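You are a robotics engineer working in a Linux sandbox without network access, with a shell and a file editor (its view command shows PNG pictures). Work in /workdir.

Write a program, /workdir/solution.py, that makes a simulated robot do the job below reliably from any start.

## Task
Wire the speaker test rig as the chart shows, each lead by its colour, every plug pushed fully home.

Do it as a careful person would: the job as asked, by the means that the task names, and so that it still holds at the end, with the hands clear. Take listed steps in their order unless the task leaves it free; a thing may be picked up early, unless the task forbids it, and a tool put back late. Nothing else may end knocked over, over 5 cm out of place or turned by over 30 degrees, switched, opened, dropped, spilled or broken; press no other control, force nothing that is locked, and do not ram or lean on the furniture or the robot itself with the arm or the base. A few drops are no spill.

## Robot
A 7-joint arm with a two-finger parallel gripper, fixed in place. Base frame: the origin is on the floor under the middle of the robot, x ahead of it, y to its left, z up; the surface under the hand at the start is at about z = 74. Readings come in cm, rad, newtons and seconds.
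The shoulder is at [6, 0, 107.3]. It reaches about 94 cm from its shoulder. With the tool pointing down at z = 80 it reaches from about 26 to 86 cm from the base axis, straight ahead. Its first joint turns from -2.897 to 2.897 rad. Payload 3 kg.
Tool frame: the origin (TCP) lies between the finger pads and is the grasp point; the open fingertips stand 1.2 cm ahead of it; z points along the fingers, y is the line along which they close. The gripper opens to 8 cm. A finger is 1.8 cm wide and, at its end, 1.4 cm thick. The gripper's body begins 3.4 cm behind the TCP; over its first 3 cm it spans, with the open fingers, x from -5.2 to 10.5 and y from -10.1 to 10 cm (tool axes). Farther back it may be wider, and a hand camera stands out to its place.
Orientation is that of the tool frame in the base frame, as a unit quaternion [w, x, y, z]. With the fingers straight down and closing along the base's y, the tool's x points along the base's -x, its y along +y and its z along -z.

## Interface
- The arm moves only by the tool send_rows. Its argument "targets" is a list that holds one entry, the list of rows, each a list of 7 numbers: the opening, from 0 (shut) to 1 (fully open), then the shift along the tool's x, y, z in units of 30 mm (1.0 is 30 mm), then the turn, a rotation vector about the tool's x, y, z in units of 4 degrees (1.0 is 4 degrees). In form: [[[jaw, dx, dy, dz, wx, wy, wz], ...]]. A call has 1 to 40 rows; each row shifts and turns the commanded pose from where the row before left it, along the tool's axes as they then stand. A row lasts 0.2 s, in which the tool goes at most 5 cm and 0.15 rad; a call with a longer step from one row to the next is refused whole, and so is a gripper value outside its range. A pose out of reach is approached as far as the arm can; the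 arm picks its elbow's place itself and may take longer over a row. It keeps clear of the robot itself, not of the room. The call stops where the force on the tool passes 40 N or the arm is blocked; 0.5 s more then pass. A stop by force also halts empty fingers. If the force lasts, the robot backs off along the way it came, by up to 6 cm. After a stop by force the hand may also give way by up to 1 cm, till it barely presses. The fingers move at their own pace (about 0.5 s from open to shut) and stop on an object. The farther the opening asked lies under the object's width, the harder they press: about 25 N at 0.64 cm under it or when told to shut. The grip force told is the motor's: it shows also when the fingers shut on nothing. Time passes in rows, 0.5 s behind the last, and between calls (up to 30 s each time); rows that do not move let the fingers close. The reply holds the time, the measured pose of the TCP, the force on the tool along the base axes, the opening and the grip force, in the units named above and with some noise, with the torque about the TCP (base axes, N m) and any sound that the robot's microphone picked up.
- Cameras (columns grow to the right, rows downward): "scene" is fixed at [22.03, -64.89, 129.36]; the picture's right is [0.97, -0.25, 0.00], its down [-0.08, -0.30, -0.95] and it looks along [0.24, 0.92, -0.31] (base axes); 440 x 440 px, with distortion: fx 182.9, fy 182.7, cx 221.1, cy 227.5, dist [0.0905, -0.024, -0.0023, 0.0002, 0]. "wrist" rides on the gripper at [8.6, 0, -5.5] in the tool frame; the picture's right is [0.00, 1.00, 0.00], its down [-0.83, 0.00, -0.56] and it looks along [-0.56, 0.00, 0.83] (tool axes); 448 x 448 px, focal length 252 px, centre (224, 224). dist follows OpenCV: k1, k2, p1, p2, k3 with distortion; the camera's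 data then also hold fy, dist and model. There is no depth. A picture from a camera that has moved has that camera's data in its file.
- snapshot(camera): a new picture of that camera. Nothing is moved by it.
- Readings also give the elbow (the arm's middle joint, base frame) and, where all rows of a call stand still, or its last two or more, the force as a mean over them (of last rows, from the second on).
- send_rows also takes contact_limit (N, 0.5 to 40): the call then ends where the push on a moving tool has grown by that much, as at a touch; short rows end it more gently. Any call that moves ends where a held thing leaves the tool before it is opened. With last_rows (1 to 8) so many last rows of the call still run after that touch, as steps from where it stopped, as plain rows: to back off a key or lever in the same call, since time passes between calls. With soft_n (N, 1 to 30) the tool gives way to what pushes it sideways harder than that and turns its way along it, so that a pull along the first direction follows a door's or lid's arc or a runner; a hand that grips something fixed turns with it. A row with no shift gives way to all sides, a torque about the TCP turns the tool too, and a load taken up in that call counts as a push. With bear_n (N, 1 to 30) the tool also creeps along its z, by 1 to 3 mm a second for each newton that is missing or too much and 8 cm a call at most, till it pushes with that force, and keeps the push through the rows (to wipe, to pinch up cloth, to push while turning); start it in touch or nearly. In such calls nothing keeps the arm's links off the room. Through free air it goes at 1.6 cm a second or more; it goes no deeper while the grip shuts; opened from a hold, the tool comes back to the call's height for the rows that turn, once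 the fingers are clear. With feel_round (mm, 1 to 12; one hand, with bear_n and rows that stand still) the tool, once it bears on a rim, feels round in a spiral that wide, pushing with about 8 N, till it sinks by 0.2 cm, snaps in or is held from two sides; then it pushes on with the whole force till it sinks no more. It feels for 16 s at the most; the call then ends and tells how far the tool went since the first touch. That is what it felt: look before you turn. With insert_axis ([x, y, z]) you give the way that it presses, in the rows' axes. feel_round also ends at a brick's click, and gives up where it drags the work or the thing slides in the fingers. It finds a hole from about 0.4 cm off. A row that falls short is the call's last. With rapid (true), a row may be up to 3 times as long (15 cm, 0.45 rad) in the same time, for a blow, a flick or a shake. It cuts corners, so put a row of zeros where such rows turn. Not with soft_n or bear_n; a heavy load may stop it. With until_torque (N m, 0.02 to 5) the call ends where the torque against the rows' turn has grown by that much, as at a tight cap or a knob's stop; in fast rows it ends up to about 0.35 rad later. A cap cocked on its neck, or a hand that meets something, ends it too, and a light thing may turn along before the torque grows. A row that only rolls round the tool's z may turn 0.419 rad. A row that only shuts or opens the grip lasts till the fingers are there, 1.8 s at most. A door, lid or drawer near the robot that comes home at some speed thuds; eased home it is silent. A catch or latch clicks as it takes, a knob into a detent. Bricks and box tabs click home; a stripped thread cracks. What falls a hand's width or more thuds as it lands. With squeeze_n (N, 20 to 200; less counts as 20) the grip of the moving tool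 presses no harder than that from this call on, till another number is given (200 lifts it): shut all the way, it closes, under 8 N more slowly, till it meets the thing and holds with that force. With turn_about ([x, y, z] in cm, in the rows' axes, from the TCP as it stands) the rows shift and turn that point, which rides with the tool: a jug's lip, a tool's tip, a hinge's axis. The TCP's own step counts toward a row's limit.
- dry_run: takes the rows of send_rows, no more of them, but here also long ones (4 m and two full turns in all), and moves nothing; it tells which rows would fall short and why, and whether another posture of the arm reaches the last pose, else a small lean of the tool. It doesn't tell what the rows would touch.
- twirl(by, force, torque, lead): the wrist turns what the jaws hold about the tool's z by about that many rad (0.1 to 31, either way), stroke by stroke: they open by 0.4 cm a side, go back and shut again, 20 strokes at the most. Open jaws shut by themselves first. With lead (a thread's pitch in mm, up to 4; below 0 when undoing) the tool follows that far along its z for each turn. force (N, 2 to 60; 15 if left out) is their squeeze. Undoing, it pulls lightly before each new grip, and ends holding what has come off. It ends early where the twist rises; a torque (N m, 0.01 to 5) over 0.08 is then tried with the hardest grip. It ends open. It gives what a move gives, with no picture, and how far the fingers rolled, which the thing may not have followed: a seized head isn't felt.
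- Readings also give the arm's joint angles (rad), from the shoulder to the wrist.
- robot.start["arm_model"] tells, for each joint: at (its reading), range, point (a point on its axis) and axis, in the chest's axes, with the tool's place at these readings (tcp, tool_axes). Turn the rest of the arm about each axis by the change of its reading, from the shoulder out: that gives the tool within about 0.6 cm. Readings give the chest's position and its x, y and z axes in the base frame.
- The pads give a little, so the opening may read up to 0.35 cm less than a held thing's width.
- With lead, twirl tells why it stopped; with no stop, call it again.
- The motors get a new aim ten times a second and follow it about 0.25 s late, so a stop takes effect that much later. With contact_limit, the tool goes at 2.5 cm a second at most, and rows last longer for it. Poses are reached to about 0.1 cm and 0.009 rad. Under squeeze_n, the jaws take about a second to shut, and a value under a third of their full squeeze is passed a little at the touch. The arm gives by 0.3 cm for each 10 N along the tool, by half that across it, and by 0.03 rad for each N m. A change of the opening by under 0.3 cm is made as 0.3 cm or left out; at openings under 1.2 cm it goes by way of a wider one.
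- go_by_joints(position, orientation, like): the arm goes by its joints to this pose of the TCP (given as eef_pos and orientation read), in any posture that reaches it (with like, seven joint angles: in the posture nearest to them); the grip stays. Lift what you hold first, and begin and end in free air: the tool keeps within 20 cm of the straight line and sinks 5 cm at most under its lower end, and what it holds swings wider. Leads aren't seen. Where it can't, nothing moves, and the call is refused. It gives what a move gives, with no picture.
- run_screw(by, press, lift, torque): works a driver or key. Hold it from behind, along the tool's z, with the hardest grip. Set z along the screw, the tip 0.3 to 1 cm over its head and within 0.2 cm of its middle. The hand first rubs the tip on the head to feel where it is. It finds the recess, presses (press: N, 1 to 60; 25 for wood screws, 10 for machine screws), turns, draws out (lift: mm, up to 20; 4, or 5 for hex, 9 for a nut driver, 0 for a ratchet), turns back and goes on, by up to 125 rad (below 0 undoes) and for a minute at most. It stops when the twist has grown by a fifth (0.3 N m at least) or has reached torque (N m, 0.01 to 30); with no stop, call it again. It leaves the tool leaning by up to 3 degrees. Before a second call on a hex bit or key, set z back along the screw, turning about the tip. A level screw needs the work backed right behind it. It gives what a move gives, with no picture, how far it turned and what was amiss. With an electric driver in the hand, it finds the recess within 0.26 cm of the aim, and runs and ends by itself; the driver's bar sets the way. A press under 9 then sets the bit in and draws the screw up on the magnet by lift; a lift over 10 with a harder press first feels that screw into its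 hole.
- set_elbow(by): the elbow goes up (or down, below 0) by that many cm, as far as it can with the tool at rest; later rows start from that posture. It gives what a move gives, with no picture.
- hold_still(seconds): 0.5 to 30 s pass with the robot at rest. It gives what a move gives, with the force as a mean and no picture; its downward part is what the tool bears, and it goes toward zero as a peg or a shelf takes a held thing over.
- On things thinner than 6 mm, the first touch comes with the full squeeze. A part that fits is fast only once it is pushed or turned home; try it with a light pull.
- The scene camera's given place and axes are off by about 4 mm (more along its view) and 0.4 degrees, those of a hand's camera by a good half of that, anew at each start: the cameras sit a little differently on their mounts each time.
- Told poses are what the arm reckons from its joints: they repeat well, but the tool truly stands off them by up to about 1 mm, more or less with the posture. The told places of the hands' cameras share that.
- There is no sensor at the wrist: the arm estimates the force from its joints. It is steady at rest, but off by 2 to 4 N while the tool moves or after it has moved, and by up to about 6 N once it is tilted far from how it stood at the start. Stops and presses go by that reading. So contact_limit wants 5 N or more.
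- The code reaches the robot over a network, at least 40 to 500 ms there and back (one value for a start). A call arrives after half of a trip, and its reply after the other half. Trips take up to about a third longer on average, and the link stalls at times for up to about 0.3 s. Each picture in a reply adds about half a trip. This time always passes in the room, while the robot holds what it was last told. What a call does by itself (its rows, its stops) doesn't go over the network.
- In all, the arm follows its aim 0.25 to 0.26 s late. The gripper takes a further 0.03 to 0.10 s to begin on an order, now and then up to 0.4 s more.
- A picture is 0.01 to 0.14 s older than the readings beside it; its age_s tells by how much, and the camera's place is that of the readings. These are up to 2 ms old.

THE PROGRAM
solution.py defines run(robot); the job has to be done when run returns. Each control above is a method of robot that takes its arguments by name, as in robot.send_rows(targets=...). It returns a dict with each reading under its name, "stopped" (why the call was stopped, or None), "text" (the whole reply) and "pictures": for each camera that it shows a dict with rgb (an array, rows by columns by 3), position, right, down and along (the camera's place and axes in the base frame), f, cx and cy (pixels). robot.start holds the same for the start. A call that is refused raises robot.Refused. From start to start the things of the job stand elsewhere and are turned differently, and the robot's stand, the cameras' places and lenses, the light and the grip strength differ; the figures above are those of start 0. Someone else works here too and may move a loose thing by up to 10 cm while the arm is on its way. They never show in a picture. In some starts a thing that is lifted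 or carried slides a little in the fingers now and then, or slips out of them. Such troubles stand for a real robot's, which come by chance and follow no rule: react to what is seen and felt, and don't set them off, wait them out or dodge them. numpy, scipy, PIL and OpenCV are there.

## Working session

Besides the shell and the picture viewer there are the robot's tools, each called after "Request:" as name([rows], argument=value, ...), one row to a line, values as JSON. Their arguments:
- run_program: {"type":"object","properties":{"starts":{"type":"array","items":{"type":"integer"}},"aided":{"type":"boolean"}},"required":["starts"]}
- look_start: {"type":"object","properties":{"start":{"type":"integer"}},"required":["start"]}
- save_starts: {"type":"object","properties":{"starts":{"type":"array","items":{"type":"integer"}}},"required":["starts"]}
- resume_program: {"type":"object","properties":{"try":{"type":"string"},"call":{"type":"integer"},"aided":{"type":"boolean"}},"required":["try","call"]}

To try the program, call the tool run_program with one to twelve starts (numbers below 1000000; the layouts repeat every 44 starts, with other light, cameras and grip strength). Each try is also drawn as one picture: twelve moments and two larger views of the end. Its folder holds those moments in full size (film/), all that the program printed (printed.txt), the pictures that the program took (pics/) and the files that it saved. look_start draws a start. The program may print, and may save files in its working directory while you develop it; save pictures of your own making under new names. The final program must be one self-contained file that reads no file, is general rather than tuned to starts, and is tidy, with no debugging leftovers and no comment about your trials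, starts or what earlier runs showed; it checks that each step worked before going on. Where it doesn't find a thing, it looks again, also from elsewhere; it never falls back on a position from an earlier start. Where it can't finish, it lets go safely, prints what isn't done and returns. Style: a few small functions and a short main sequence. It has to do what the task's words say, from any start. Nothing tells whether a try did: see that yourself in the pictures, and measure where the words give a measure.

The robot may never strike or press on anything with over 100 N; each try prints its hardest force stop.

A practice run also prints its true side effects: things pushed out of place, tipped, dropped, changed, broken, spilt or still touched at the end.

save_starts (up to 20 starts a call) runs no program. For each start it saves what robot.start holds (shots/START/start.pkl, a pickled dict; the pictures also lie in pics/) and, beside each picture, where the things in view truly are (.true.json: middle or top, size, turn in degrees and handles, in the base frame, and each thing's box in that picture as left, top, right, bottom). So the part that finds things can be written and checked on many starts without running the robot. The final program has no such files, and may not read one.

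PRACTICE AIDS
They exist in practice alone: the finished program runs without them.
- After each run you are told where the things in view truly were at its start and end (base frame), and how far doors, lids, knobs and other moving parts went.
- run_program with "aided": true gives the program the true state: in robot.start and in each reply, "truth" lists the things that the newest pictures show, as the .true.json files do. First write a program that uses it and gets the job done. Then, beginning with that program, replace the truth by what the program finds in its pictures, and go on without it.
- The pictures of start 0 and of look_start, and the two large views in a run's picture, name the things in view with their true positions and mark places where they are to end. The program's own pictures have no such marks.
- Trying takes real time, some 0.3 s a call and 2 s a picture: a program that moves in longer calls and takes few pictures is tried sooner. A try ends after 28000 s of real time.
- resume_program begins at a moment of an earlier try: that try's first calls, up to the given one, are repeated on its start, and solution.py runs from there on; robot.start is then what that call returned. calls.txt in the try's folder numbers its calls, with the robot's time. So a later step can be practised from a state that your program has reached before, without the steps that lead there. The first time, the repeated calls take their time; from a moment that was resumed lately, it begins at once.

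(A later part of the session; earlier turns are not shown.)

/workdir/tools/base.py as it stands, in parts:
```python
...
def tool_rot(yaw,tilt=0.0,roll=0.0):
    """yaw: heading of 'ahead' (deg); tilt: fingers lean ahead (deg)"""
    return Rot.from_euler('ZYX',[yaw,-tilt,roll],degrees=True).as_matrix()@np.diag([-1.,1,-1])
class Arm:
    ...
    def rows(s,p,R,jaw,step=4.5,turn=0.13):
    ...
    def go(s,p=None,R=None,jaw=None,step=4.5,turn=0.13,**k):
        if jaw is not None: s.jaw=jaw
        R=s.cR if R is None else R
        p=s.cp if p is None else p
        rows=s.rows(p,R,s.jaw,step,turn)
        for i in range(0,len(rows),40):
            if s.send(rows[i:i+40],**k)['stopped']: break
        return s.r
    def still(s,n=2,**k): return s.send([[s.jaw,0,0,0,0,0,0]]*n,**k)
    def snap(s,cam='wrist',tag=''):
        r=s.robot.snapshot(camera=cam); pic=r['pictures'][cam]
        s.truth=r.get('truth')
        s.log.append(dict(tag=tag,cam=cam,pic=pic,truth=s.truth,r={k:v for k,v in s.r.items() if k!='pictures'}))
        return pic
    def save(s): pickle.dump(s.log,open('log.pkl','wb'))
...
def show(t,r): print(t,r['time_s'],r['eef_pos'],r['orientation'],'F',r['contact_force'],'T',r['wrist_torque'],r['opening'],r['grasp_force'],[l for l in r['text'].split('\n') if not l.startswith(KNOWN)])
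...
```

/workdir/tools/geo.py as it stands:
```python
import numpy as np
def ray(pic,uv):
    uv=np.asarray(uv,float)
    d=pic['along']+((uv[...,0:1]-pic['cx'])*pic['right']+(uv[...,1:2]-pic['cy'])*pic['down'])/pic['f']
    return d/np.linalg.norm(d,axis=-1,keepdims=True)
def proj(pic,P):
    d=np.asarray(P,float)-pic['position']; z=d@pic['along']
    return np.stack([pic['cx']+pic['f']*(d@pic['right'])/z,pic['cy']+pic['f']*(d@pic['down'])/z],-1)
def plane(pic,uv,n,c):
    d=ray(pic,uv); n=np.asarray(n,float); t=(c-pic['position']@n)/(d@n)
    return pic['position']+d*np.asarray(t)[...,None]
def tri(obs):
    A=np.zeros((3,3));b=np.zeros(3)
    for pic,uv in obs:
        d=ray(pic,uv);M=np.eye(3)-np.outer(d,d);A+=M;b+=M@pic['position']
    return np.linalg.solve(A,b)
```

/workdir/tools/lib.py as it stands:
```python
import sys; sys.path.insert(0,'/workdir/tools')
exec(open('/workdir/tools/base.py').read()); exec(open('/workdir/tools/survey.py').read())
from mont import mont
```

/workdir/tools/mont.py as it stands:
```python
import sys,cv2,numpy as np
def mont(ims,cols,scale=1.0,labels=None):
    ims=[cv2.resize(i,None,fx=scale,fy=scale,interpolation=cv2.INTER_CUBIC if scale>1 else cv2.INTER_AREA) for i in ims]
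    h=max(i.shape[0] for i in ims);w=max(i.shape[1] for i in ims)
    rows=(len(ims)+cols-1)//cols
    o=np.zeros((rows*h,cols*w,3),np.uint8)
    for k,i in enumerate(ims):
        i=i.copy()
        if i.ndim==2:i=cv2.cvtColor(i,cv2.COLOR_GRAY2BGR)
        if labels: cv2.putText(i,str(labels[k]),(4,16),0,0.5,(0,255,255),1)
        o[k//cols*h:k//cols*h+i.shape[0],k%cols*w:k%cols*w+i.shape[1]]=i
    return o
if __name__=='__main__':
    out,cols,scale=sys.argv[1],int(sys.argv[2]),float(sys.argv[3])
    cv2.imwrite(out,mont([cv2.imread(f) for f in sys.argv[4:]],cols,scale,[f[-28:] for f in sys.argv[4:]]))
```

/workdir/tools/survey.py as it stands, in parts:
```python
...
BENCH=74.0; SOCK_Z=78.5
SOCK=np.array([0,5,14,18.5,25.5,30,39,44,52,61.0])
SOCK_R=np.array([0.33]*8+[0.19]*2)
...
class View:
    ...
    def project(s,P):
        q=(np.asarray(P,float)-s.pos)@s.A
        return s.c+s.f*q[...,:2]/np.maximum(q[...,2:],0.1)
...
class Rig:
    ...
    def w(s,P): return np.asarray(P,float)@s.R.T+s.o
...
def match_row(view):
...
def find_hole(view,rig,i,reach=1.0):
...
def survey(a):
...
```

View /workdir/v/a.png

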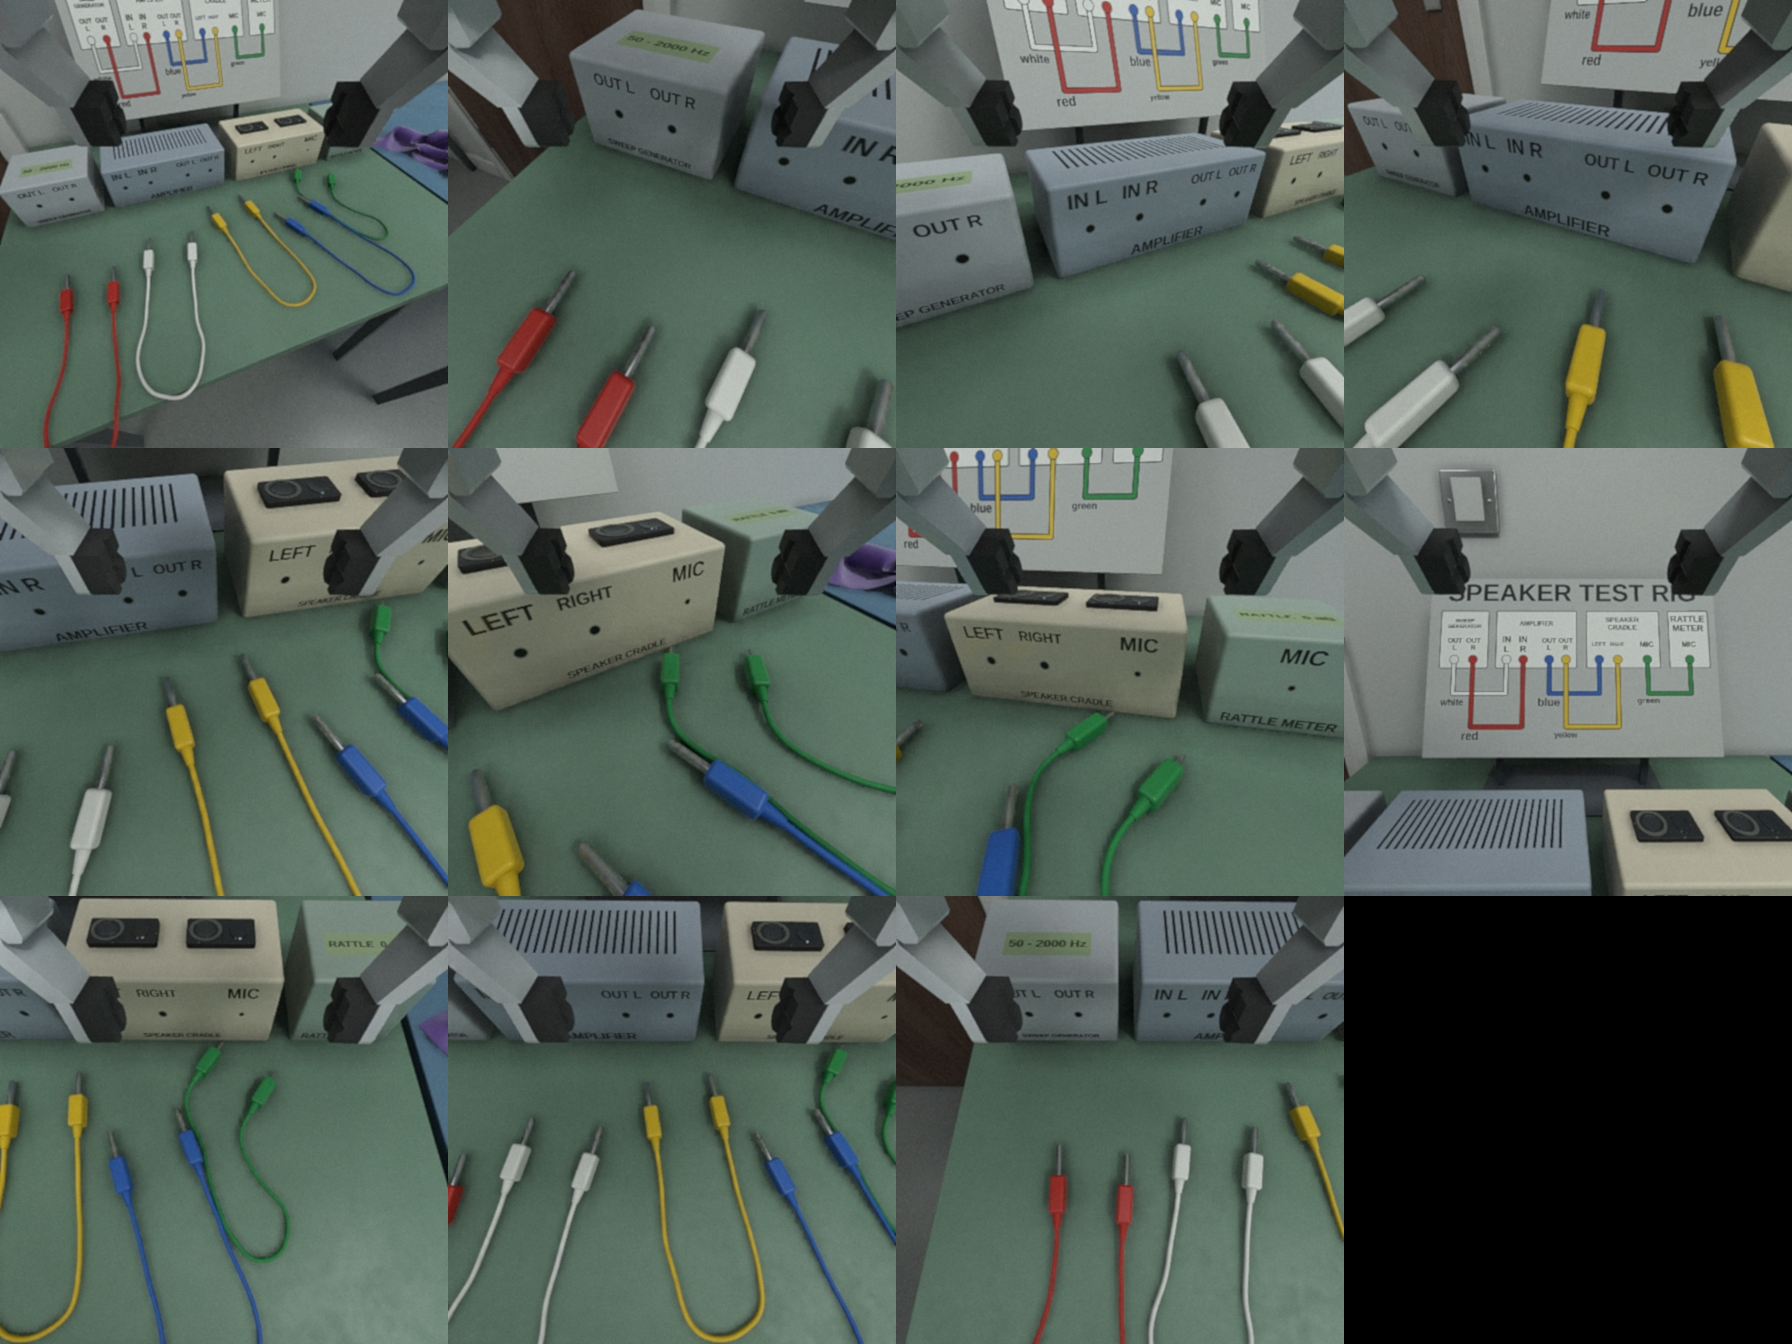

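```bash
cd /workdir; python3 - <<'E'
exec(open('tools/lib.py').read())
import json
for d in ['009_start31','009_start17']:
    L=pickle.load(open(f'runs/{d}/log.pkl','rb')); rig=Rig(*L[-1]['rig']); fix=L[-1]['fix']
    p=[l['pic'] for l in L if l['tag']=='cal'][-1]
    h=find_hole(View(p,fix),rig,9,2.5); print(rig.l(h[0]))
# rectified plugs
L=pickle.load(open(f'runs/009_start31/log.pkl','rb')); rig=Rig(*L[-1]['rig']); fix=L[-1]['fix']
def hd(t):
    h=np.radians(t['yaw']+90); return np.array([np.cos(h),np.sin(h),0])
ims=[]
def wire(v,c,d,Lp,pin,r,im,k,o):
    s=np.array([-d[1],d[0],0]); z=np.array([0,0,1.]); f=c+d*(Lp/2-pin)
    def ln(a,b): 
        A=((v.project(a)-o+.5)*k-.5); B=((v.project(b)-o+.5)*k-.5); cv2.line(im,tuple(np.round(A).astype(int)),tuple(np.round(B).astype(int)),(255,0,255),1)
    for sy in(-.7,.7):
        for sz in(-.7,.7):
            ln(f+s*sy+z*sz,f+s*sy+z*sz-3*d)
        for e in (0,3): ln(f+s*sy+z*.7-e*d,f+s*sy-z*.7-e*d); ln(f+z*sy+s*.7-e*d,f+z*sy-s*.7-e*d)
    for e in (Lp/2,-Lp/2): ln(c+d*e+s*r,c+d*e-s*r)
for l in L:
    if l['tag'] not in('cal',): continue
    v=View(l['pic'],fix)
    for t in l['truth']:
        if 'plug' not in t['name']: continue
        c=np.array(t['centre']); uv=v.project(c)
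        if np.linalg.norm(c-v.pos)>19.5 or uv.min()<60 or uv.max()>388: continue
        o=np.round(uv-60).astype(int); im=cv2.resize(v.rgb[o[1]:o[1]+120,o[0]:o[0]+120,::-1],None,fx=4,fy=4,interpolation=cv2.INTER_CUBIC)
        g=t['size'][2]<7; wire(v,c,hd(t),t['size'][2],1.4 if g else 3.0,0.175 if g else .32,im,4,o); ims.append(im[::-1,::-1].copy())
cv2.imwrite('v/a.png',mont(ims[:8],4,1.0))
# distribution
from rig0 import *
R={}
for s in range(44):
    T={}
    for c in ['scene','wrist']:
        for t in json.load(open(f'shots/{s}/pics/000_{c}.true.json'))['things']:
            if 'plug' in t['name']: T[tuple(t['centre'])]=t
    pic=pickle.load(open(f'shots/{s}/start.pkl','rb'))['pictures']['wrist']
    sc,rig=match_row(View(pic))
    if sc<3.9: continue
    rig=Rig(*rig.o[:2],45*round(rig.yaw/45))
    print(s,' '.join(f"{t['name'][0]}({rig.l(t['centre'])[0]:.0f},{-rig.l(t['centre'])[1]:.0f},{t['yaw']+90-rig.yaw:.0f})" for t in sorted(T.values(),key=lambda t:-rig.l(t['centre'])[1])))
E
```

```text
Traceback (most recent call last):
  File "<stdin>", line 6, in <module>
TypeError: 'NoneType' object is not subscriptable
```

View /workdir/v/a.png

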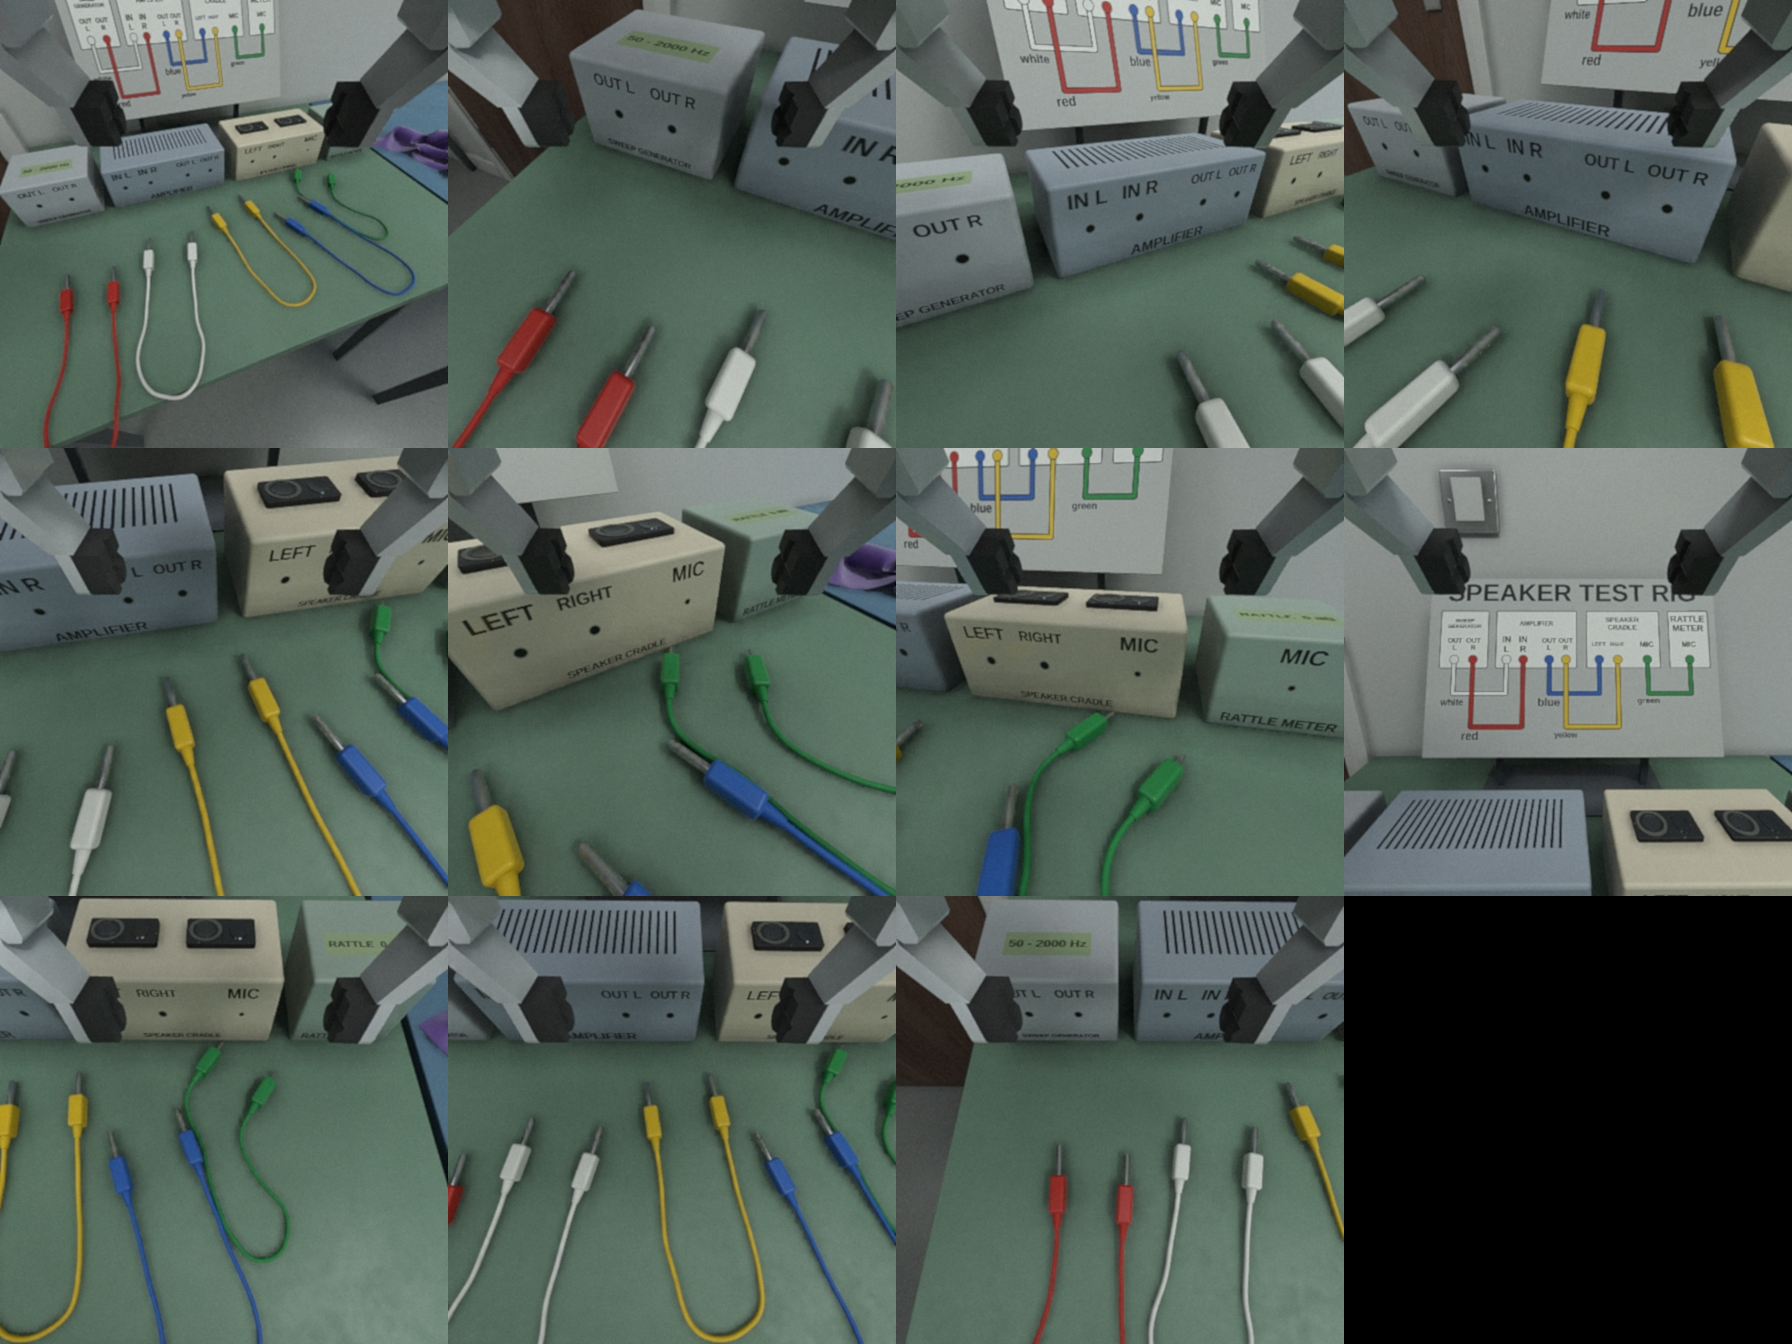

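```bash
cd /workdir; cat > tools/t1.py <<'E'
exec(open('tools/lib.py').read())
import json
SOCK[9]=63.5
for d in ['009_start31','009_start17']:
    L=pickle.load(open(f'runs/{d}/log.pkl','rb')); rig=Rig(*L[-1]['rig']); fix=L[-1]['fix']
    p=[l['pic'] for l in L if l['tag']=='cal'][-1]
    h=find_hole(View(p,fix),rig,9,1.5); print(rig.l(h[0]))
L=pickle.load(open(f'runs/009_start31/log.pkl','rb')); rig=Rig(*L[-1]['rig']); fix=L[-1]['fix']
def hd(t):
    h=np.radians(t['yaw']+90); return np.array([np.cos(h),np.sin(h),0])
ims=[]
def wire(v,c,d,Lp,pin,r,im,k,o):
    s=np.array([-d[1],d[0],0]); z=np.array([0,0,1.]); f=c+d*(Lp/2-pin)
    def ln(a,b): 
        A=((v.project(a)-o+.5)*k-.5); B=((v.project(b)-o+.5)*k-.5); cv2.line(im,tuple(np.round(A).astype(int)),tuple(np.round(B).astype(int)),(255,0,255),1)
    for sy in(-.7,.7):
        for sz in(-.7,.7):
            ln(f+s*sy+z*sz,f+s*sy+z*sz-3*d)
        for e in (0,3): ln(f+s*sy+z*.7-e*d,f+s*sy-z*.7-e*d); ln(f+z*sy+s*.7-e*d,f+z*sy-s*.7-e*d)
    for e in (Lp/2,-Lp/2): ln(c+d*e+s*r,c+d*e-s*r)
for l in L:
    if l['tag'] not in('cal',): continue
    v=View(l['pic'],fix)
    for t in l['truth']:
        if 'plug' not in t['name']: continue
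        c=np.array(t['centre']); uv=v.project(c)
        if np.linalg.norm(c-v.pos)>21 or uv.min()<60 or uv.max()>388: continue
        o=np.round(uv-60).astype(int); im=cv2.resize(v.rgb[o[1]:o[1]+120,o[0]:o[0]+120,::-1],None,fx=4,fy=4,interpolation=cv2.INTER_CUBIC)
        g=t['size'][2]<7; wire(v,c,hd(t),t['size'][2],1.4 if g else 3.0,0.175 if g else .32,im,4,o); ims.append(im[::-1,::-1].copy())
cv2.imwrite('v/a.png',mont(ims[:8],4,0.9))
for s in range(44):
    T={}
    for c in ['scene','wrist']:
        for t in json.load(open(f'shots/{s}/pics/000_{c}.true.json'))['things']:
            if 'plug' in t['name']: T[tuple(t['centre'])]=t
    pic=pickle.load(open(f'shots/{s}/start.pkl','rb'))['pictures']['wrist']
    sc,rig=match_row(View(pic))
    if sc<3.9: continue
    rig=Rig(*rig.o[:2],45*round(rig.yaw/45))
    print(s,' '.join(f"{t['name'][0]}{-rig.l(t['centre'])[0]:.0f},{-rig.l(t['centre'])[1]:.0f},{t['yaw']+90-rig.yaw:.0f}" for t in sorted(T.values(),key=lambda t:-rig.l(t['centre'])[1])))
E
python3 tools/t1.py
```

```text
[-3.66737648e-15 -6.35152311e+01  7.84717560e+01]
[ 6.24195390e-15 -6.35546105e+01  7.84991065e+01]
0 w4,18,-3 y8,26,-18 y10,33,-18 b7,42,9 b6,49,9 g2,55,-30 g6,61,-29
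1 r7,9,24 r5,15,24 w9,25,-5 y8,29,0 w9,32,-5 y8,36,0 b7,43,-9 b8,50,-9 g7,56,35 g3,62,35
2 r12,2,-9 r13,9,-9 w11,14,-11 w12,20,-18 y8,28,-31 y12,33,-33 b7,46,-17 b9,52,-17 g4,58,-24 g7,64,-24
3 r17,12,1 w5,16,2 r17,19,0 w5,23,2 y12,28,23 y10,34,24 b10,41,-26 b13,48,-28 g17,53,14 g16,60,14
4 r5,-3,-9 r6,4,-9 w10,12,4 w10,19,4 y12,27,-6 y13,34,-6 b17,40,6 b17,47,6 g12,56,13 g11,63,13
6 r11,-1,-10 r12,6,-10 w4,16,-30 w7,22,-30 y5,30,0 y5,37,0 b15,41,-25 b18,48,-25 g21,54,-16 g23,61,-16
7 w12,25,4 y9,28,-1 w9,32,3 y11,35,-3 b13,38,0 b13,45,0 g11,58,12 g10,64,12
8 r9,2,-17 r11,8,-17 w11,15,8 w10,22,8 b19,32,10 y9,34,13 b18,39,10 y7,41,13 g8,61,5 g7,68,5
9 r9,0,-12 r11,7,-12 w7,17,25 w4,23,25 y8,31,20 y6,37,20 b18,41,20 g7,44,11 b16,47,22 g6,50,11
10 r9,-3,8 r8,4,8 w10,12,-9 w11,19,-9 y4,29,-29 y8,35,-29 b13,41,-4 b13,48,-4 g3,59,-7 g4,66,-7
12 r4,1,-9 r5,8,-9 w9,15,-5 w10,22,-5 y4,29,-9 y5,36,-9 b19,39,4 b18,46,4 g17,57,-8 g18,64,-8
13 r20,10,5 w6,15,-36 r20,17,5 w10,21,-36 y12,28,-26 y15,34,-26 b10,41,0 b10,48,0 g11,54,-18
14 r5,-5,4 r4,2,4 w11,16,5 w10,23,5 y5,29,4 y4,36,4 b6,44,5 g17,46,16 b6,51,0 g15,53,12
15 r9,0,-10 r10,7,-10 w13,13,28 w10,19,28 y11,33,12 y9,40,13 b20,41,37 b16,47,40 g6,48,5 g5,55,5
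16 r15,4,-30 r18,10,-30 w5,14,-33 w9,20,-33 y16,27,24 y14,34,21 b11,45,-25 b15,51,-23 g12,58,19 g10,64,19
17 r11,-2,9 r10,5,9 w11,12,10 w10,19,10 y14,26,0 y14,33,0 b5,40,4 b4,47,4 g6,51,20 g3,58,20
18 r11,4,23 r9,11,23 w9,17,13 w7,24,13 y8,29,8 y7,35,8 b12,42,-16 b14,49,-16 g16,54,8 g15,61,8
19 r10,-2,-15 r12,5,-15 w8,14,-22 w11,21,-22 y7,29,-2 y8,36,-2 b13,40,-9 b14,46,-9 g9,57,-37 g13,62,-37
20 r15,2,-12 r17,9,-12 w6,17,-28 w9,23,-28 y11,29,-9 y12,36,-9 b12,40,-1 b12,47,-1 g10,60,-22 g13,67,-22
21 r4,4,-11 r6,11,-11 w4,16,-7 w5,23,-7 y14,29,12 y11,35,16 b16,42,-31 b20,48,-29
22 w11,18,-24 w13,24,-24 y3,33,-14 y5,39,-14 b9,44,0 b9,51,0 g11,60,7 g10,67,7
23 r7,-2,1 r7,5,1 w11,12,-3 w11,19,-3 y9,29,22 y6,35,22 b8,42,-15 b10,49,-15 g16,59,19 g14,65,19
24 r7,5,-5 r7,11,-5 w8,25,-5 y8,29,0 w10,32,-6 y8,36,0 b17,42,23 b14,49,24 g9,56,-22 g11,62,-22
25 r8,2,-7 r10,8,-8 w11,14,-37 w13,21,-31 y12,27,-14 y13,34,-14 b11,42,-28 b14,48,-28 g7,54,-18 g9,61,-18
26 r8,-2,5 r8,5,5 w9,14,20 w7,20,20 y15,28,28 y13,35,21 b11,41,-20 b13,46,-21 g4,54,-6 g4,61,-6
27 r8,9,29 r4,15,28 w14,18,40 w10,23,38 y10,31,-11 y14,37,-10 b13,43,-19 b15,49,-19 g11,61,29 g8,67,29
28 r10,-3,-9 r11,4,-9 w10,13,-29 w13,19,-29 y6,28,3 b9,31,2 y6,35,3 b9,38,2
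29 y8,29,27 b19,33,-12 y4,35,27 b21,40,-12 g10,61,10 g9,68,10
30 r6,-1,-7 r7,6,-7 w4,13,-2 w4,20,-2 y13,28,18 y11,34,15 b9,45,-30 b15,50,-32 g14,59,-12 g16,66,-12
31 r17,3,2 r18,10,-4 w14,15,-10 w15,22,-14 y10,28,9 y9,35,9 b15,40,22 b13,46,22 g4,48,-32 g8,54,-32
32 r5,-3,9 r4,4,9 w7,12,-7 w8,19,-7 b19,33,-17 y8,36,25 b21,40,-17 y5,42,25 g6,55,-1 g6,62,-1
33 r5,-4,-2 r5,3,-2 w9,16,39 w4,21,39 y14,29,0 y14,36,-1 b10,41,-18 b12,47,-18 g10,54,21 g8,61,21
34 y11,29,-40 y15,35,-34 b10,42,-24 b13,48,-24 g5,57,-24 g8,63,-24
35 r4,-3,-13 r6,4,-13 w10,12,17 w8,19,17 y9,29,9 y8,36,9 b7,45,1 b7,52,1 g20,56,39
36 r18,2,20 r17,8,13 w13,17,-9 y4,21,3 w14,23,-13 y4,28,3 b7,43,-10 b8,50,-10 g10,61,-17 g12,67,-17
37 r6,-2,-13 r7,5,-13 w4,15,-9 w5,22,-9 y8,27,-27 y11,33,-27 b19,40,35 b14,46,34 g10,54,-6 g11,61,-9
40 r4,1,-8 r5,8,-8 w9,17,-25 w12,24,-25 y10,32,18 y8,38,14 b6,46,-33 b10,51,-33 g14,60,34 g10,66,34
41 r13,2,4 r12,9,4 w4,16,-21 w7,22,-21 y8,31,-14 y9,38,-14 b13,43,12 b12,50,12 g10,60,2 g10,67,2
42 r13,4,-27 r16,11,-27 w11,17,-10 w12,24,-10 y13,29,14 y12,36,14 b7,42,12 b5,49,12 g11,58,27 g8,64,27
43 r4,-4,-14 r5,3,-14 w9,13,14 w7,19,14 y8,28,7 y8,35,7 b9,41,2 b8,48,2 g9,56,27 g6,63,27
```

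View /workdir/v/a.png

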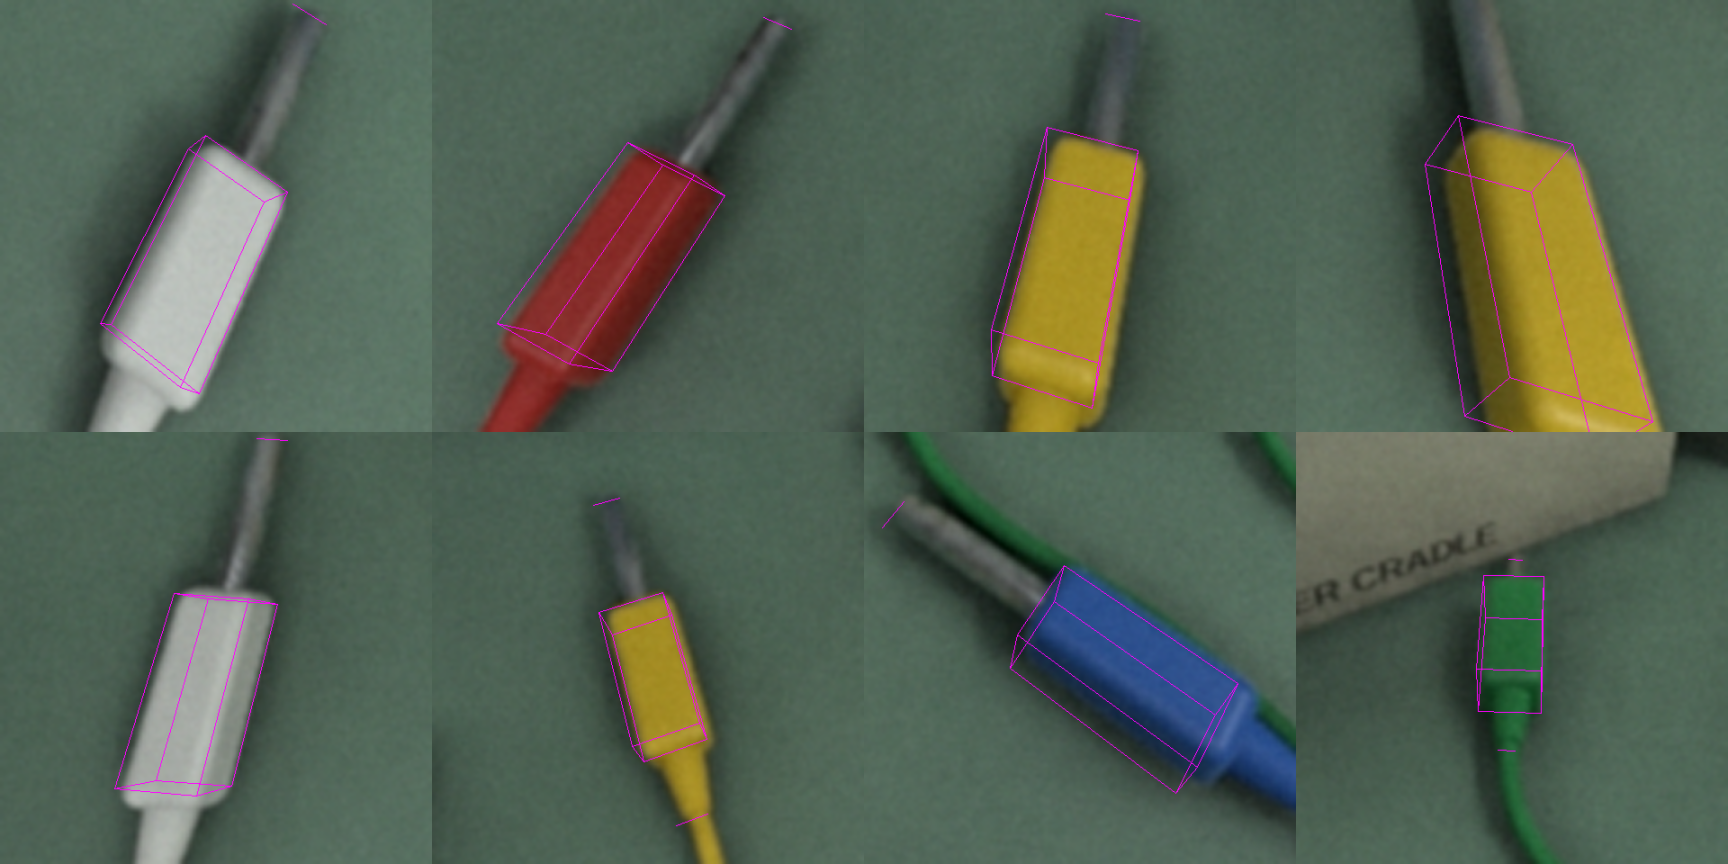

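```bash
cd /workdir; sed -i 's/52,61.0\]/52,63.5]/' tools/survey.py; cat > tools/aided.py <<'E'
from functools import lru_cache
WIRING={'white':(0,2),'red':(1,3),'blue':(4,6),'yellow':(5,7),'green':(8,9)}
PIN={c:3.0 for c in WIRING}; PIN['green']=1.4
def unit(h): return np.array([np.cos(np.radians(h)),np.sin(np.radians(h)),0])
def seg_dist(p,a,b):
    t=np.clip((p-a)@(b-a)/((b-a)@(b-a)),0,1); return np.linalg.norm(p-a-t*(b-a))
def plan(loose,free,apex):
    moves=[(i,s) for i,p in enumerate(loose) for s in free if s in WIRING[p['c']]]
    cover={}
    for i,s in moves:
        a0=np.array([0,-SOCK[s]]); a1=np.array([-7,-SOCK[s]]); a2=apex[loose[i]['c']]
        cover[i,s]=[np.exp(-(min(seg_dist(q['g'][:2],a0,a1),seg_dist(q['g'][:2],a1,a2))/3)**2) for q in loose]
    @lru_cache(None)
    def best(done,used):
        opts=[(0.004*abs(loose[i]['g'][1]+SOCK[s])+sum(cover[i,s][j] for j in range(len(loose)) if j!=i and not done>>j&1)+best(done|1<<i,used|1<<s)[0],i,s) for i,s in moves if not done>>i&1 and not used>>s&1]
        return min(opts) if opts else (0,None,None)
    return best(0,0)
HAND=np.array([(x,y,z) for x,y,z in [(-1.7,10,-3.4),(-3.2,10,-9),(-5.2,2,-4.4)]]+[(-1.7,-10,-3.4),(-3.2,-10,-9),(-5.2,-2,-4.4)])
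def reachable(a,p,R):
    cp,cR=a.cp,a.cR; rows=a.rows(p,R,a.jaw,step=400,turn=6); a.cp,a.cR=cp,cR
    return 'short' not in a.robot.dry_run(targets=[rows])['text']
def tool(rig,h,t,roll=0): return rig.R@Rot.from_euler('x',roll,degrees=True).as_matrix()@tool_rot(h,t)
def see(a,rig):
    out=[]
    for t in a.truth:
        if 'plug' in t['name']:
            c=t['name'].split()[0]; h=(t['yaw']+90-rig.yaw+180)%360-180; m=rig.l(t['centre'])
            out.append(dict(c=c,h=h,m=m,tilt=t['tilt'],g=m+unit(h)*(t['size'][2]/2-PIN[c]-2.0)))
    return out
def look(a,rig,Y):
    Y=np.clip(Y,-57,0)
    for t in (-10,0,10):
        p=rig.w([-12+0.3*(t+10),Y,92]); R=tool(rig,0,t)
        if reachable(a,p,R): break
    a.go(p,R); a.snap(tag='over'); return see(a,rig)
def run(robot):
    a=Arm(robot)
    try: work(a)
    finally: a.save()
def work(a):
    rig,fix=survey(a); a.log.append(dict(tag='rig',rig=[*rig.o[:2],rig.yaw],fix=fix))
    a.go(rig.w([-5,-31,106]),tool_rot(rig.yaw,40)); a.snap(tag='chart')
    known=[]; free=set(range(10))
    def merge(new):
        for c in WIRING:
            n=[p for p in new if p['c']==c and p['m'][2]<77.5]; k=sum(s in free for s in WIRING[c])
            if len(n)>=k: known[:]=[p for p in known if p['c']!=c]+n
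            else:
                for p in n:
                    old=sorted([q for q in known if q['c']==c],key=lambda q:np.linalg.norm(q['m']-p['m']))
                    if old and (len(old)>=k or np.linalg.norm(old[0]['m']-p['m'])<3): known[:]=[q for q in known if q is not old[0]]
                    known.append(p)
    for Y in (-55,-32,-9): merge(look(a,rig,Y))
    apex={c:np.mean([p['g']-20*unit(p['h']) for p in known if p['c']==c],0)[:2] for c in WIRING}
    for it in range(14):
        if not free: break
        cost,i,s=plan(known,free,apex); p=known[i]
        look(a,rig,p['g'][1]+5); new=look(a,rig,p['g'][1]-5); merge(new)
        cand=[q for q in known if q['c']==p['c']]; p=min(cand,key=lambda q:np.linalg.norm(q['m']-p['m'])); c=p['c']
        print('==',c,'->',s,'cost %.2f'%cost,p['g'].round(1),round(p['h']))
        for t,roll in ((15,0),(20,0),(20,-8),(20,-15),(24,-15),(27,-18)):
            if reachable(a,rig.w([0.5,-SOCK[s],79.4]),tool(rig,0,t,roll)): break
        g=p['g'].copy(); found=None
        for tt,dh in sorted([(tt,dh) for tt in (t,max(t,20),max(t,25)) for dh in (0,10,20,30)],key=lambda v:v[0]+v[1]):
            h=p['h']-np.clip(p['h'],-dh,dh)
            if (HAND@tool_rot(h,tt).T)[:,0].max()+g[0]<-0.4: found=(h,tt); break
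        if not found: print('no grasp'); free.discard(s); known[:]=[q for q in known if q is not p]; continue
        h,t=found; g[2]=75.55+0.005*t; R=tool(rig,h,t)
        a.go(rig.w(g+[0,0,8]),R,jaw=0.38); a.go(rig.w(g+[0,0,4.5]),R); a.snap(tag='above')
        r=a.go(rig.w(g),R,step=0.5,contact_limit=8)
        if r['stopped']: show('down',r)
        a.snap(tag='around'); a.jaw=0; r=a.still(); a.snap(tag='shut'); print(' grip',h,t,roll,r['opening'],r['grasp_force'])
        def inhand():
            q=min([q for q in see(a,rig) if q['c']==c],key=lambda q:np.linalg.norm(q['g']-rig.l(a.p)))
            m=a.R.T@(rig.w(q['m'])-a.p); print('  in hand',(tool_rot(0,t)@m).round(2),q['tilt'],round(q['h'])); return m
        m0=inhand()
        r=a.go(a.cp+[0,0,7],R,step=0.5,contact_limit=10); a.snap(tag='lift'); inhand()
        if r['stopped']: show('lift',r)
        R=tool(rig,0,t,roll); half=(PIN[c]+4.6)/2
        def tcp(x,dz=0): return rig.w([x-half,-SOCK[s],SOCK_Z+dz])-R@m
        m=m0
        r=a.go(tcp(-2,3.3),R,step=0.5,contact_limit=10)
        if r['stopped']: show('carry',r)
        r=a.go(tcp(-2),R,step=0.5,contact_limit=10)
        if r['stopped']: show('lower',r)
        a.snap(tag='pre'); m=inhand()
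        if a.r['opening']<1 or np.linalg.norm(m-m0)>1.5:
            print('lost'); a.go(jaw=0.38); a.go(a.cp+[0,0,9],jaw=0.38); a.go(jaw=1); continue
        a.go(tcp(-0.3),R,step=0.5); a.snap(tag='near'); inhand()
        r=a.still(3,bear_n=14,feel_round=5,insert_axis=[float(v) for v in R.T@rig.R[:,0]])
        print('  feel',(rig.l(a.p)-rig.l(tcp(0))).round(2),r.get('the tool went since the first touch'),r['stopped'][:60])
        depth=(rig.l(a.p)-rig.l(tcp(0)))[0]
        if depth>0.4:
            a.go(a.cp+rig.R[:,0]*(PIN[c]-depth+0.95),R,step=0.2); r=a.still(3)
            print('  push',(rig.l(a.p)-rig.l(tcp(PIN[c]))).round(2),(rig.R.T@r['contact_force']).round(1),r['stopped'])
        a.snap(tag='pushed'); inhand()
        a.go(a.p,R); a.go(jaw=0.32); a.go(a.cp+[0,0,4],step=1); a.snap(tag='left')
        q=min([q for q in see(a,rig) if q['c']==c],key=lambda q:np.linalg.norm(q['m']-[-1,-SOCK[s],SOCK_Z]))
        e=q['m']-[PIN[c]-half,-SOCK[s],SOCK_Z]; print('  result',e.round(2))
        a.go(a.cp+[0,0,6],jaw=1)
        known[:]=[q for q in known if q is not p]
        if np.linalg.norm(e)<2: free.discard(s)
        else: known.append(p)
    for Y in (-55,-32,-9): look(a,rig,Y)
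E
cat tools/base.py tools/survey.py tools/aided.py > solution.py
```

```text
(no output)
```

Request:
run_program(starts=[9,31], aided=true)

```text
start 9: the program crashed; ended at 425 s after 346 calls; force stops 1, the hardest at 44 N; side effects: rig green lead b is still touched; picture: runs/010_start9/film.png
truly, at the start (base frame, cm): white lead middle [42.2, -24.3, 74.3]; white plug middle [52.0, -15.9, 74.7], turned -65.0 degrees; white plug middle [54.9, -22.3, 74.7], turned -65.0 degrees; red lead middle [37.0, 0.1, 74.3]; red plug middle [49.8, 0.9, 74.7], turned -102.0 degrees; red plug middle [48.4, -5.9, 74.7], turned -102.0 degrees; blue lead middle [30.5, -47.1, 74.4]; blue plug middle [41.0, -39.5, 74.7], turned -70.0 degrees; blue plug middle [43.2, -46.2, 74.7], turned -68.0 degrees; yellow lead middle [40.6, -37.3, 74.3]; yellow plug middle [51.1, -29.8, 74.7], turned -70.0 degrees; yellow plug middle [53.4, -36.4, 74.7], turned -70.0 degrees; green lead middle [41.4, -48.1, 74.3]; green plug middle [52.1, -42.5, 74.7], turned -79.0 degrees; green plug middle [53.5, -49.3, 74.7], turned -79.0 degrees
truly, at the end (base frame, cm): white lead middle [47.7, -6.9, 76.7]; white plug middle [58.2, -13.0, 78.5], turned -90.0 degrees; white plug middle [58.2, 1.0, 78.5], turned -90.0 degrees; red lead middle [46.9, -8.2, 76.5]; red plug middle [58.2, -4.0, 78.5], turned -90.0 degrees; red plug middle [58.2, -17.5, 78.5], turned -90.0 degrees; blue lead middle [47.6, -34.8, 78.1]; blue plug middle [58.2, -24.5, 78.5], turned -90.0 degrees; yellow lead middle [46.3, -36.1, 76.3]; yellow plug middle [58.2, -29.0, 78.5], turned -90.0 degrees; yellow plug middle [58.2, -43.0, 78.5], turned -90.0 degrees; green lead middle [51.7, -50.3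, 78.8]; green plug middle [57.4, -62.5, 78.5], turned -91.0 degrees; green plug middle [56.2, -50.5, 78.7], turned -90.0 degrees; purple cloth middle [52.5, -84.0, 75.4], its own corners [[40.8, -78.9, 75.2], [43.0, -89.9, 74.1], [57.6, -93.8, 74.1], [61.4, -72.9, 74.1]], 34% lying open
truly, parts that move: door lever turns from 0 (shut) to 40 (open) degrees: -0 at the start, -0 to -0 on the way, -0 at the end
06509470935526 15 0 1.33 32.0
  in hand [ 1.2   0.   -0.91] 90 -16
  in hand [ 1.18 -0.03 -0.88] 90 -16
  in hand [ 1.21 -0.06 -0.9 ] 90 0
  in hand [ 1.2  -0.02 -0.88] 90 0
  feel [ 2.15 -0.13  0.02] [0.83, -0.02, 0.01] stopped in row 3: it sank and bears again, or is held from t
  push [ 0.17 -0.16  0.01] [-20.9   5.1   4.8] None
  in hand [ 1.17 -0.01 -0.9 ] 90 0
  result [ 0.13 -0.12  0.  ]
== blue -> 6 cost 0.08 [ -9.3 -54.7  74.8] -28
 grip -28.006509470935526 15 0 1.87 32.1
  in hand [ 1.24 -0.04 -0.55] 91 -28
  in hand [ 1.19  0.02 -0.54] 91 -28
  in hand [ 1.16 -0.04 -0.54] 91 0
  in hand [ 1.2   0.01 -0.63] 91 0
  feel [ 2.06 -0.13  0.02] [0.9, -0.05, 0.08] stopped in row 3: it sank and bears again, or is held from t
  push [ 0.16 -0.17 -0.03] [-19.9   4.5   3.1] None
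  in hand [ 1.14  0.   -0.5 ] 91 1
  result [ 0.13 -0.12  0.  ]
== green -> 8 cost 0.01 [-14.9 -43.4  75.2] -144
 grip -144.0065094709355 15 0 1.36 32.1
  in hand [ 0.55  0.04 -0.62] 77 -144
  in hand [ 0.55  0.08 -0.61] 77 -144
  in hand [ 0.59 -0.03 -0.64] 77 -1
  in hand [ 0.58 -0.04 -0.61] 77 0
  feel [ 0.57 -0.21  0.68] [0.36, -0.14, 0.76] stopped in row 3: it sank and bears again, or is held from t
  push [-0.7  -0.24  0.66] [-3.4  4.8  1.2] None
  in hand [ 0.53 -0.02 -0.59] 76 2
  result [-3.57 -1.02 -3.1 ]
== green -> 8 cost 0.03 [ -5.5 -52.8  75.4] -37
down 398.0 [53.38, -51.67, 76.12] [0.168, 0.231, 0.958, -0.038] F [1.2, 1.2, 0.9] T [0.17, -0.1, 0.03] 3.03 0.1 ['stops so far: 1, the hardest at 44 N', "stopped in row 9: the force on the tool changed by as much as was asked; the commanded pose now lies on the row's line, as far along as the tool got"]
 grip -27.006509470935526 20 0 1.36 32.1
  in hand [ 0.37 -0.08 -0.85] 73 -27
  in hand [ 0.37  0.01 -0.82] 73 -27
  in hand [ 0.35 -0.04 -0.82] 73 0
  in hand [ 0.38 -0.04 -0.83] 73 0
Traceback (most recent call last):
  File "solution.py", line 186, in run
    try: work(a)
         ~~~~^^^
  File "solution.py", line 239, in work
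    print('  feel',(rig.l(a.p)-rig.l(tcp(0))).round(2),r.get('the tool went since the first touch'),r['stopped'][:60])
                                                                                                    ~~~~~~~~~~~~^^^^^
TypeError: 'NoneType' object is not subscriptable

start 31: the program ran to its end; ended at 387 s after 337 calls; force stops 0; side effects: none; picture: runs/010_start31/film.png
truly, at the start (base frame, cm): white lead middle [41.2, 26.6, 74.3]; white plug middle [49.4, 36.2, 74.7], turned -55.0 degrees; white plug middle [53.6, 30.7, 74.7], turned -59.0 degrees; red lead middle [31.6, 31.7, 74.3]; red plug middle [38.9, 42.5, 74.7], turned -43.0 degrees; red plug middle [42.7, 37.4, 74.7], turned -49.0 degrees; blue lead middle [64.4, 4.9, 74.3]; blue plug middle [66.0, 17.7, 74.7], turned -23.0 degrees; blue plug middle [72.4, 15.0, 74.7], turned -23.0 degrees; yellow lead middle [56.9, 17.9, 74.3]; yellow plug middle [61.3, 30.1, 74.7], turned -36.0 degrees; yellow plug middle [67.0, 26.0, 74.7], turned -36.0 degrees; green lead middle [73.3, 9.5, 74.3]; green plug middle [80.2, 20.0, 74.7], turned -77.0 degrees; green plug middle [81.7, 13.2, 74.7], turned -77.0 degrees
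truly, at the end (base frame, cm): white lead middle [45.3, 43.9, 76.6]; white plug middle [57.4, 46.1, 78.5], turned -45.0 degrees; white plug middle [47.5, 56.0, 78.5], turned -45.0 degrees; red lead middle [47.3, 39.4, 76.3]; red plug middle [51.1, 52.5, 78.5], turned -45.0 degrees; red plug middle [60.6, 42.9, 78.5], turned -45.0 degrees; blue lead middle [62.4, 24.5, 76.1]; blue plug middle [65.5, 38.0, 78.5], turned -45.0 degrees; yellow lead middle [64.4, 22.7, 76.4]; yellow plug middle [68.7, 34.8, 78.5], turned -45.0 degrees
.15  0.05 -1.07] 91 0
  in hand [ 1.2   0.01 -1.05] 90 0
  feel [1.92 0.19 0.06] [0.55, 0.55, 0.05] stopped in row 3: it sank and bears again, or is held from t
  push [-0.03  0.21  0.01] [-34.3   5.    7.7] None
  in hand [ 1.18  0.02 -1.06] 90 0
  result [-0.03  0.2   0.  ]
== blue -> 4 cost 0.33 [-15.9 -40.5  74.7] 22
 grip 22.090472569123136 15 0 1.3 35.0
  in hand [ 1.17 -0.   -0.96] 90 22
  in hand [ 1.15 -0.01 -0.89] 90 22
  in hand [ 1.17 -0.05 -0.88] 90 0
  in hand [ 1.17  0.02 -0.92] 90 0
  feel [1.98 0.06 0.07] [0.63, 0.59, 0.07] stopped in row 3: it sank and bears again, or is held from t
  push [0.01 0.09 0.07] [-31.1   2.6   5.8] None
  in hand [ 1.21  0.01 -0.93] 90 0
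  result [0.04 0.15 0.  ]
== blue -> 6 cost 0.21 [-13.2 -46.7  74.7] 13
 grip 13.090472569123136 15 0 1.33 34.9
  in hand [ 1.61 -0.01 -0.95] 92 14
  in hand [ 1.57 -0.04 -0.96] 92 14
  in hand [ 1.65 -0.   -0.95] 92 1
  in hand [ 1.55  0.01 -0.92] 92 1
  feel [2.02 0.1  0.05] [0.69, 0.73, 0.15] stopped in row 3: it sank and bears again, or is held from t
  push [ 0.07  0.12 -0.04] [-30.9   5.1   5.3] None
  in hand [ 1.58  0.01 -0.98] 91 0
  result [-0.01  0.15  0.  ]
== green -> 9 cost 0.09 [ -7.2 -54.1  74.7] -32
 grip -31.909527430876864 24 -15 1.33 34.8
  in hand [ 0.41 -0.02 -0.97] 90 -32
  in hand [ 0.39 -0.03 -0.86] 90 -32
  in hand [ 0.43 -0.05 -0.94] 90 0
  in hand [ 0.44 -0.06 -0.84] 90 0
  feel [1.03 0.12 0.05] [0.47, 0.48, 0.08] stopped in row 3: it sank and bears again, or is held from t
  push [0.06 0.05 0.01] [-33.9  11.6   4.1] None
  in hand [ 0.43 -0.01 -0.94] 90 1
  result [0.05 0.11 0.  ]
== green -> 8 cost 0.05 [ -4.7 -50.6  74.7] 15
 grip 15.090472569123136 15 0 1.3 34.7
  in hand [ 0.45  0.02 -0.96] 90 16
  in hand [ 0.48 -0.02 -0.92] 90 15
  in hand [ 0.46  0.02 -0.96] 90 1
  in hand [ 0.44  0.02 -0.96] 90 1
  feel [1.   0.13 0.02] [0.43, 0.44, 0.06] stopped in row 3: it sank and bears again, or is held from t
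  push [ 0.08  0.18 -0.01] [-33.7   8.4   6.2] None
  in hand [ 0.35 -0.04 -0.95] 89 0
  result [0.03 0.2  0.  ]
== yellow -> 7 cost 0.04 [ -9.4 -35.   74.7] 8
 grip 8.090472569123136 15 0 1.33 35.3
  in hand [ 1.05 -0.08 -1.1 ] 90 8
  in hand [ 1.12 -0.03 -1.04] 90 8
  in hand [ 1.08  0.   -1.03] 90 0
  in hand [ 1.01  0.02 -1.02] 90 0
  feel [1.97 0.12 0.04] [1.19, 1.22, 0.04] stopped in row 3: it sank and bears again, or is held from t
  push [0.02 0.17 0.04] [-33.2   7.2   7. ] None
  in hand [ 1.06  0.02 -1.06] 90 0
  result [-0.   0.2  0. ]
```

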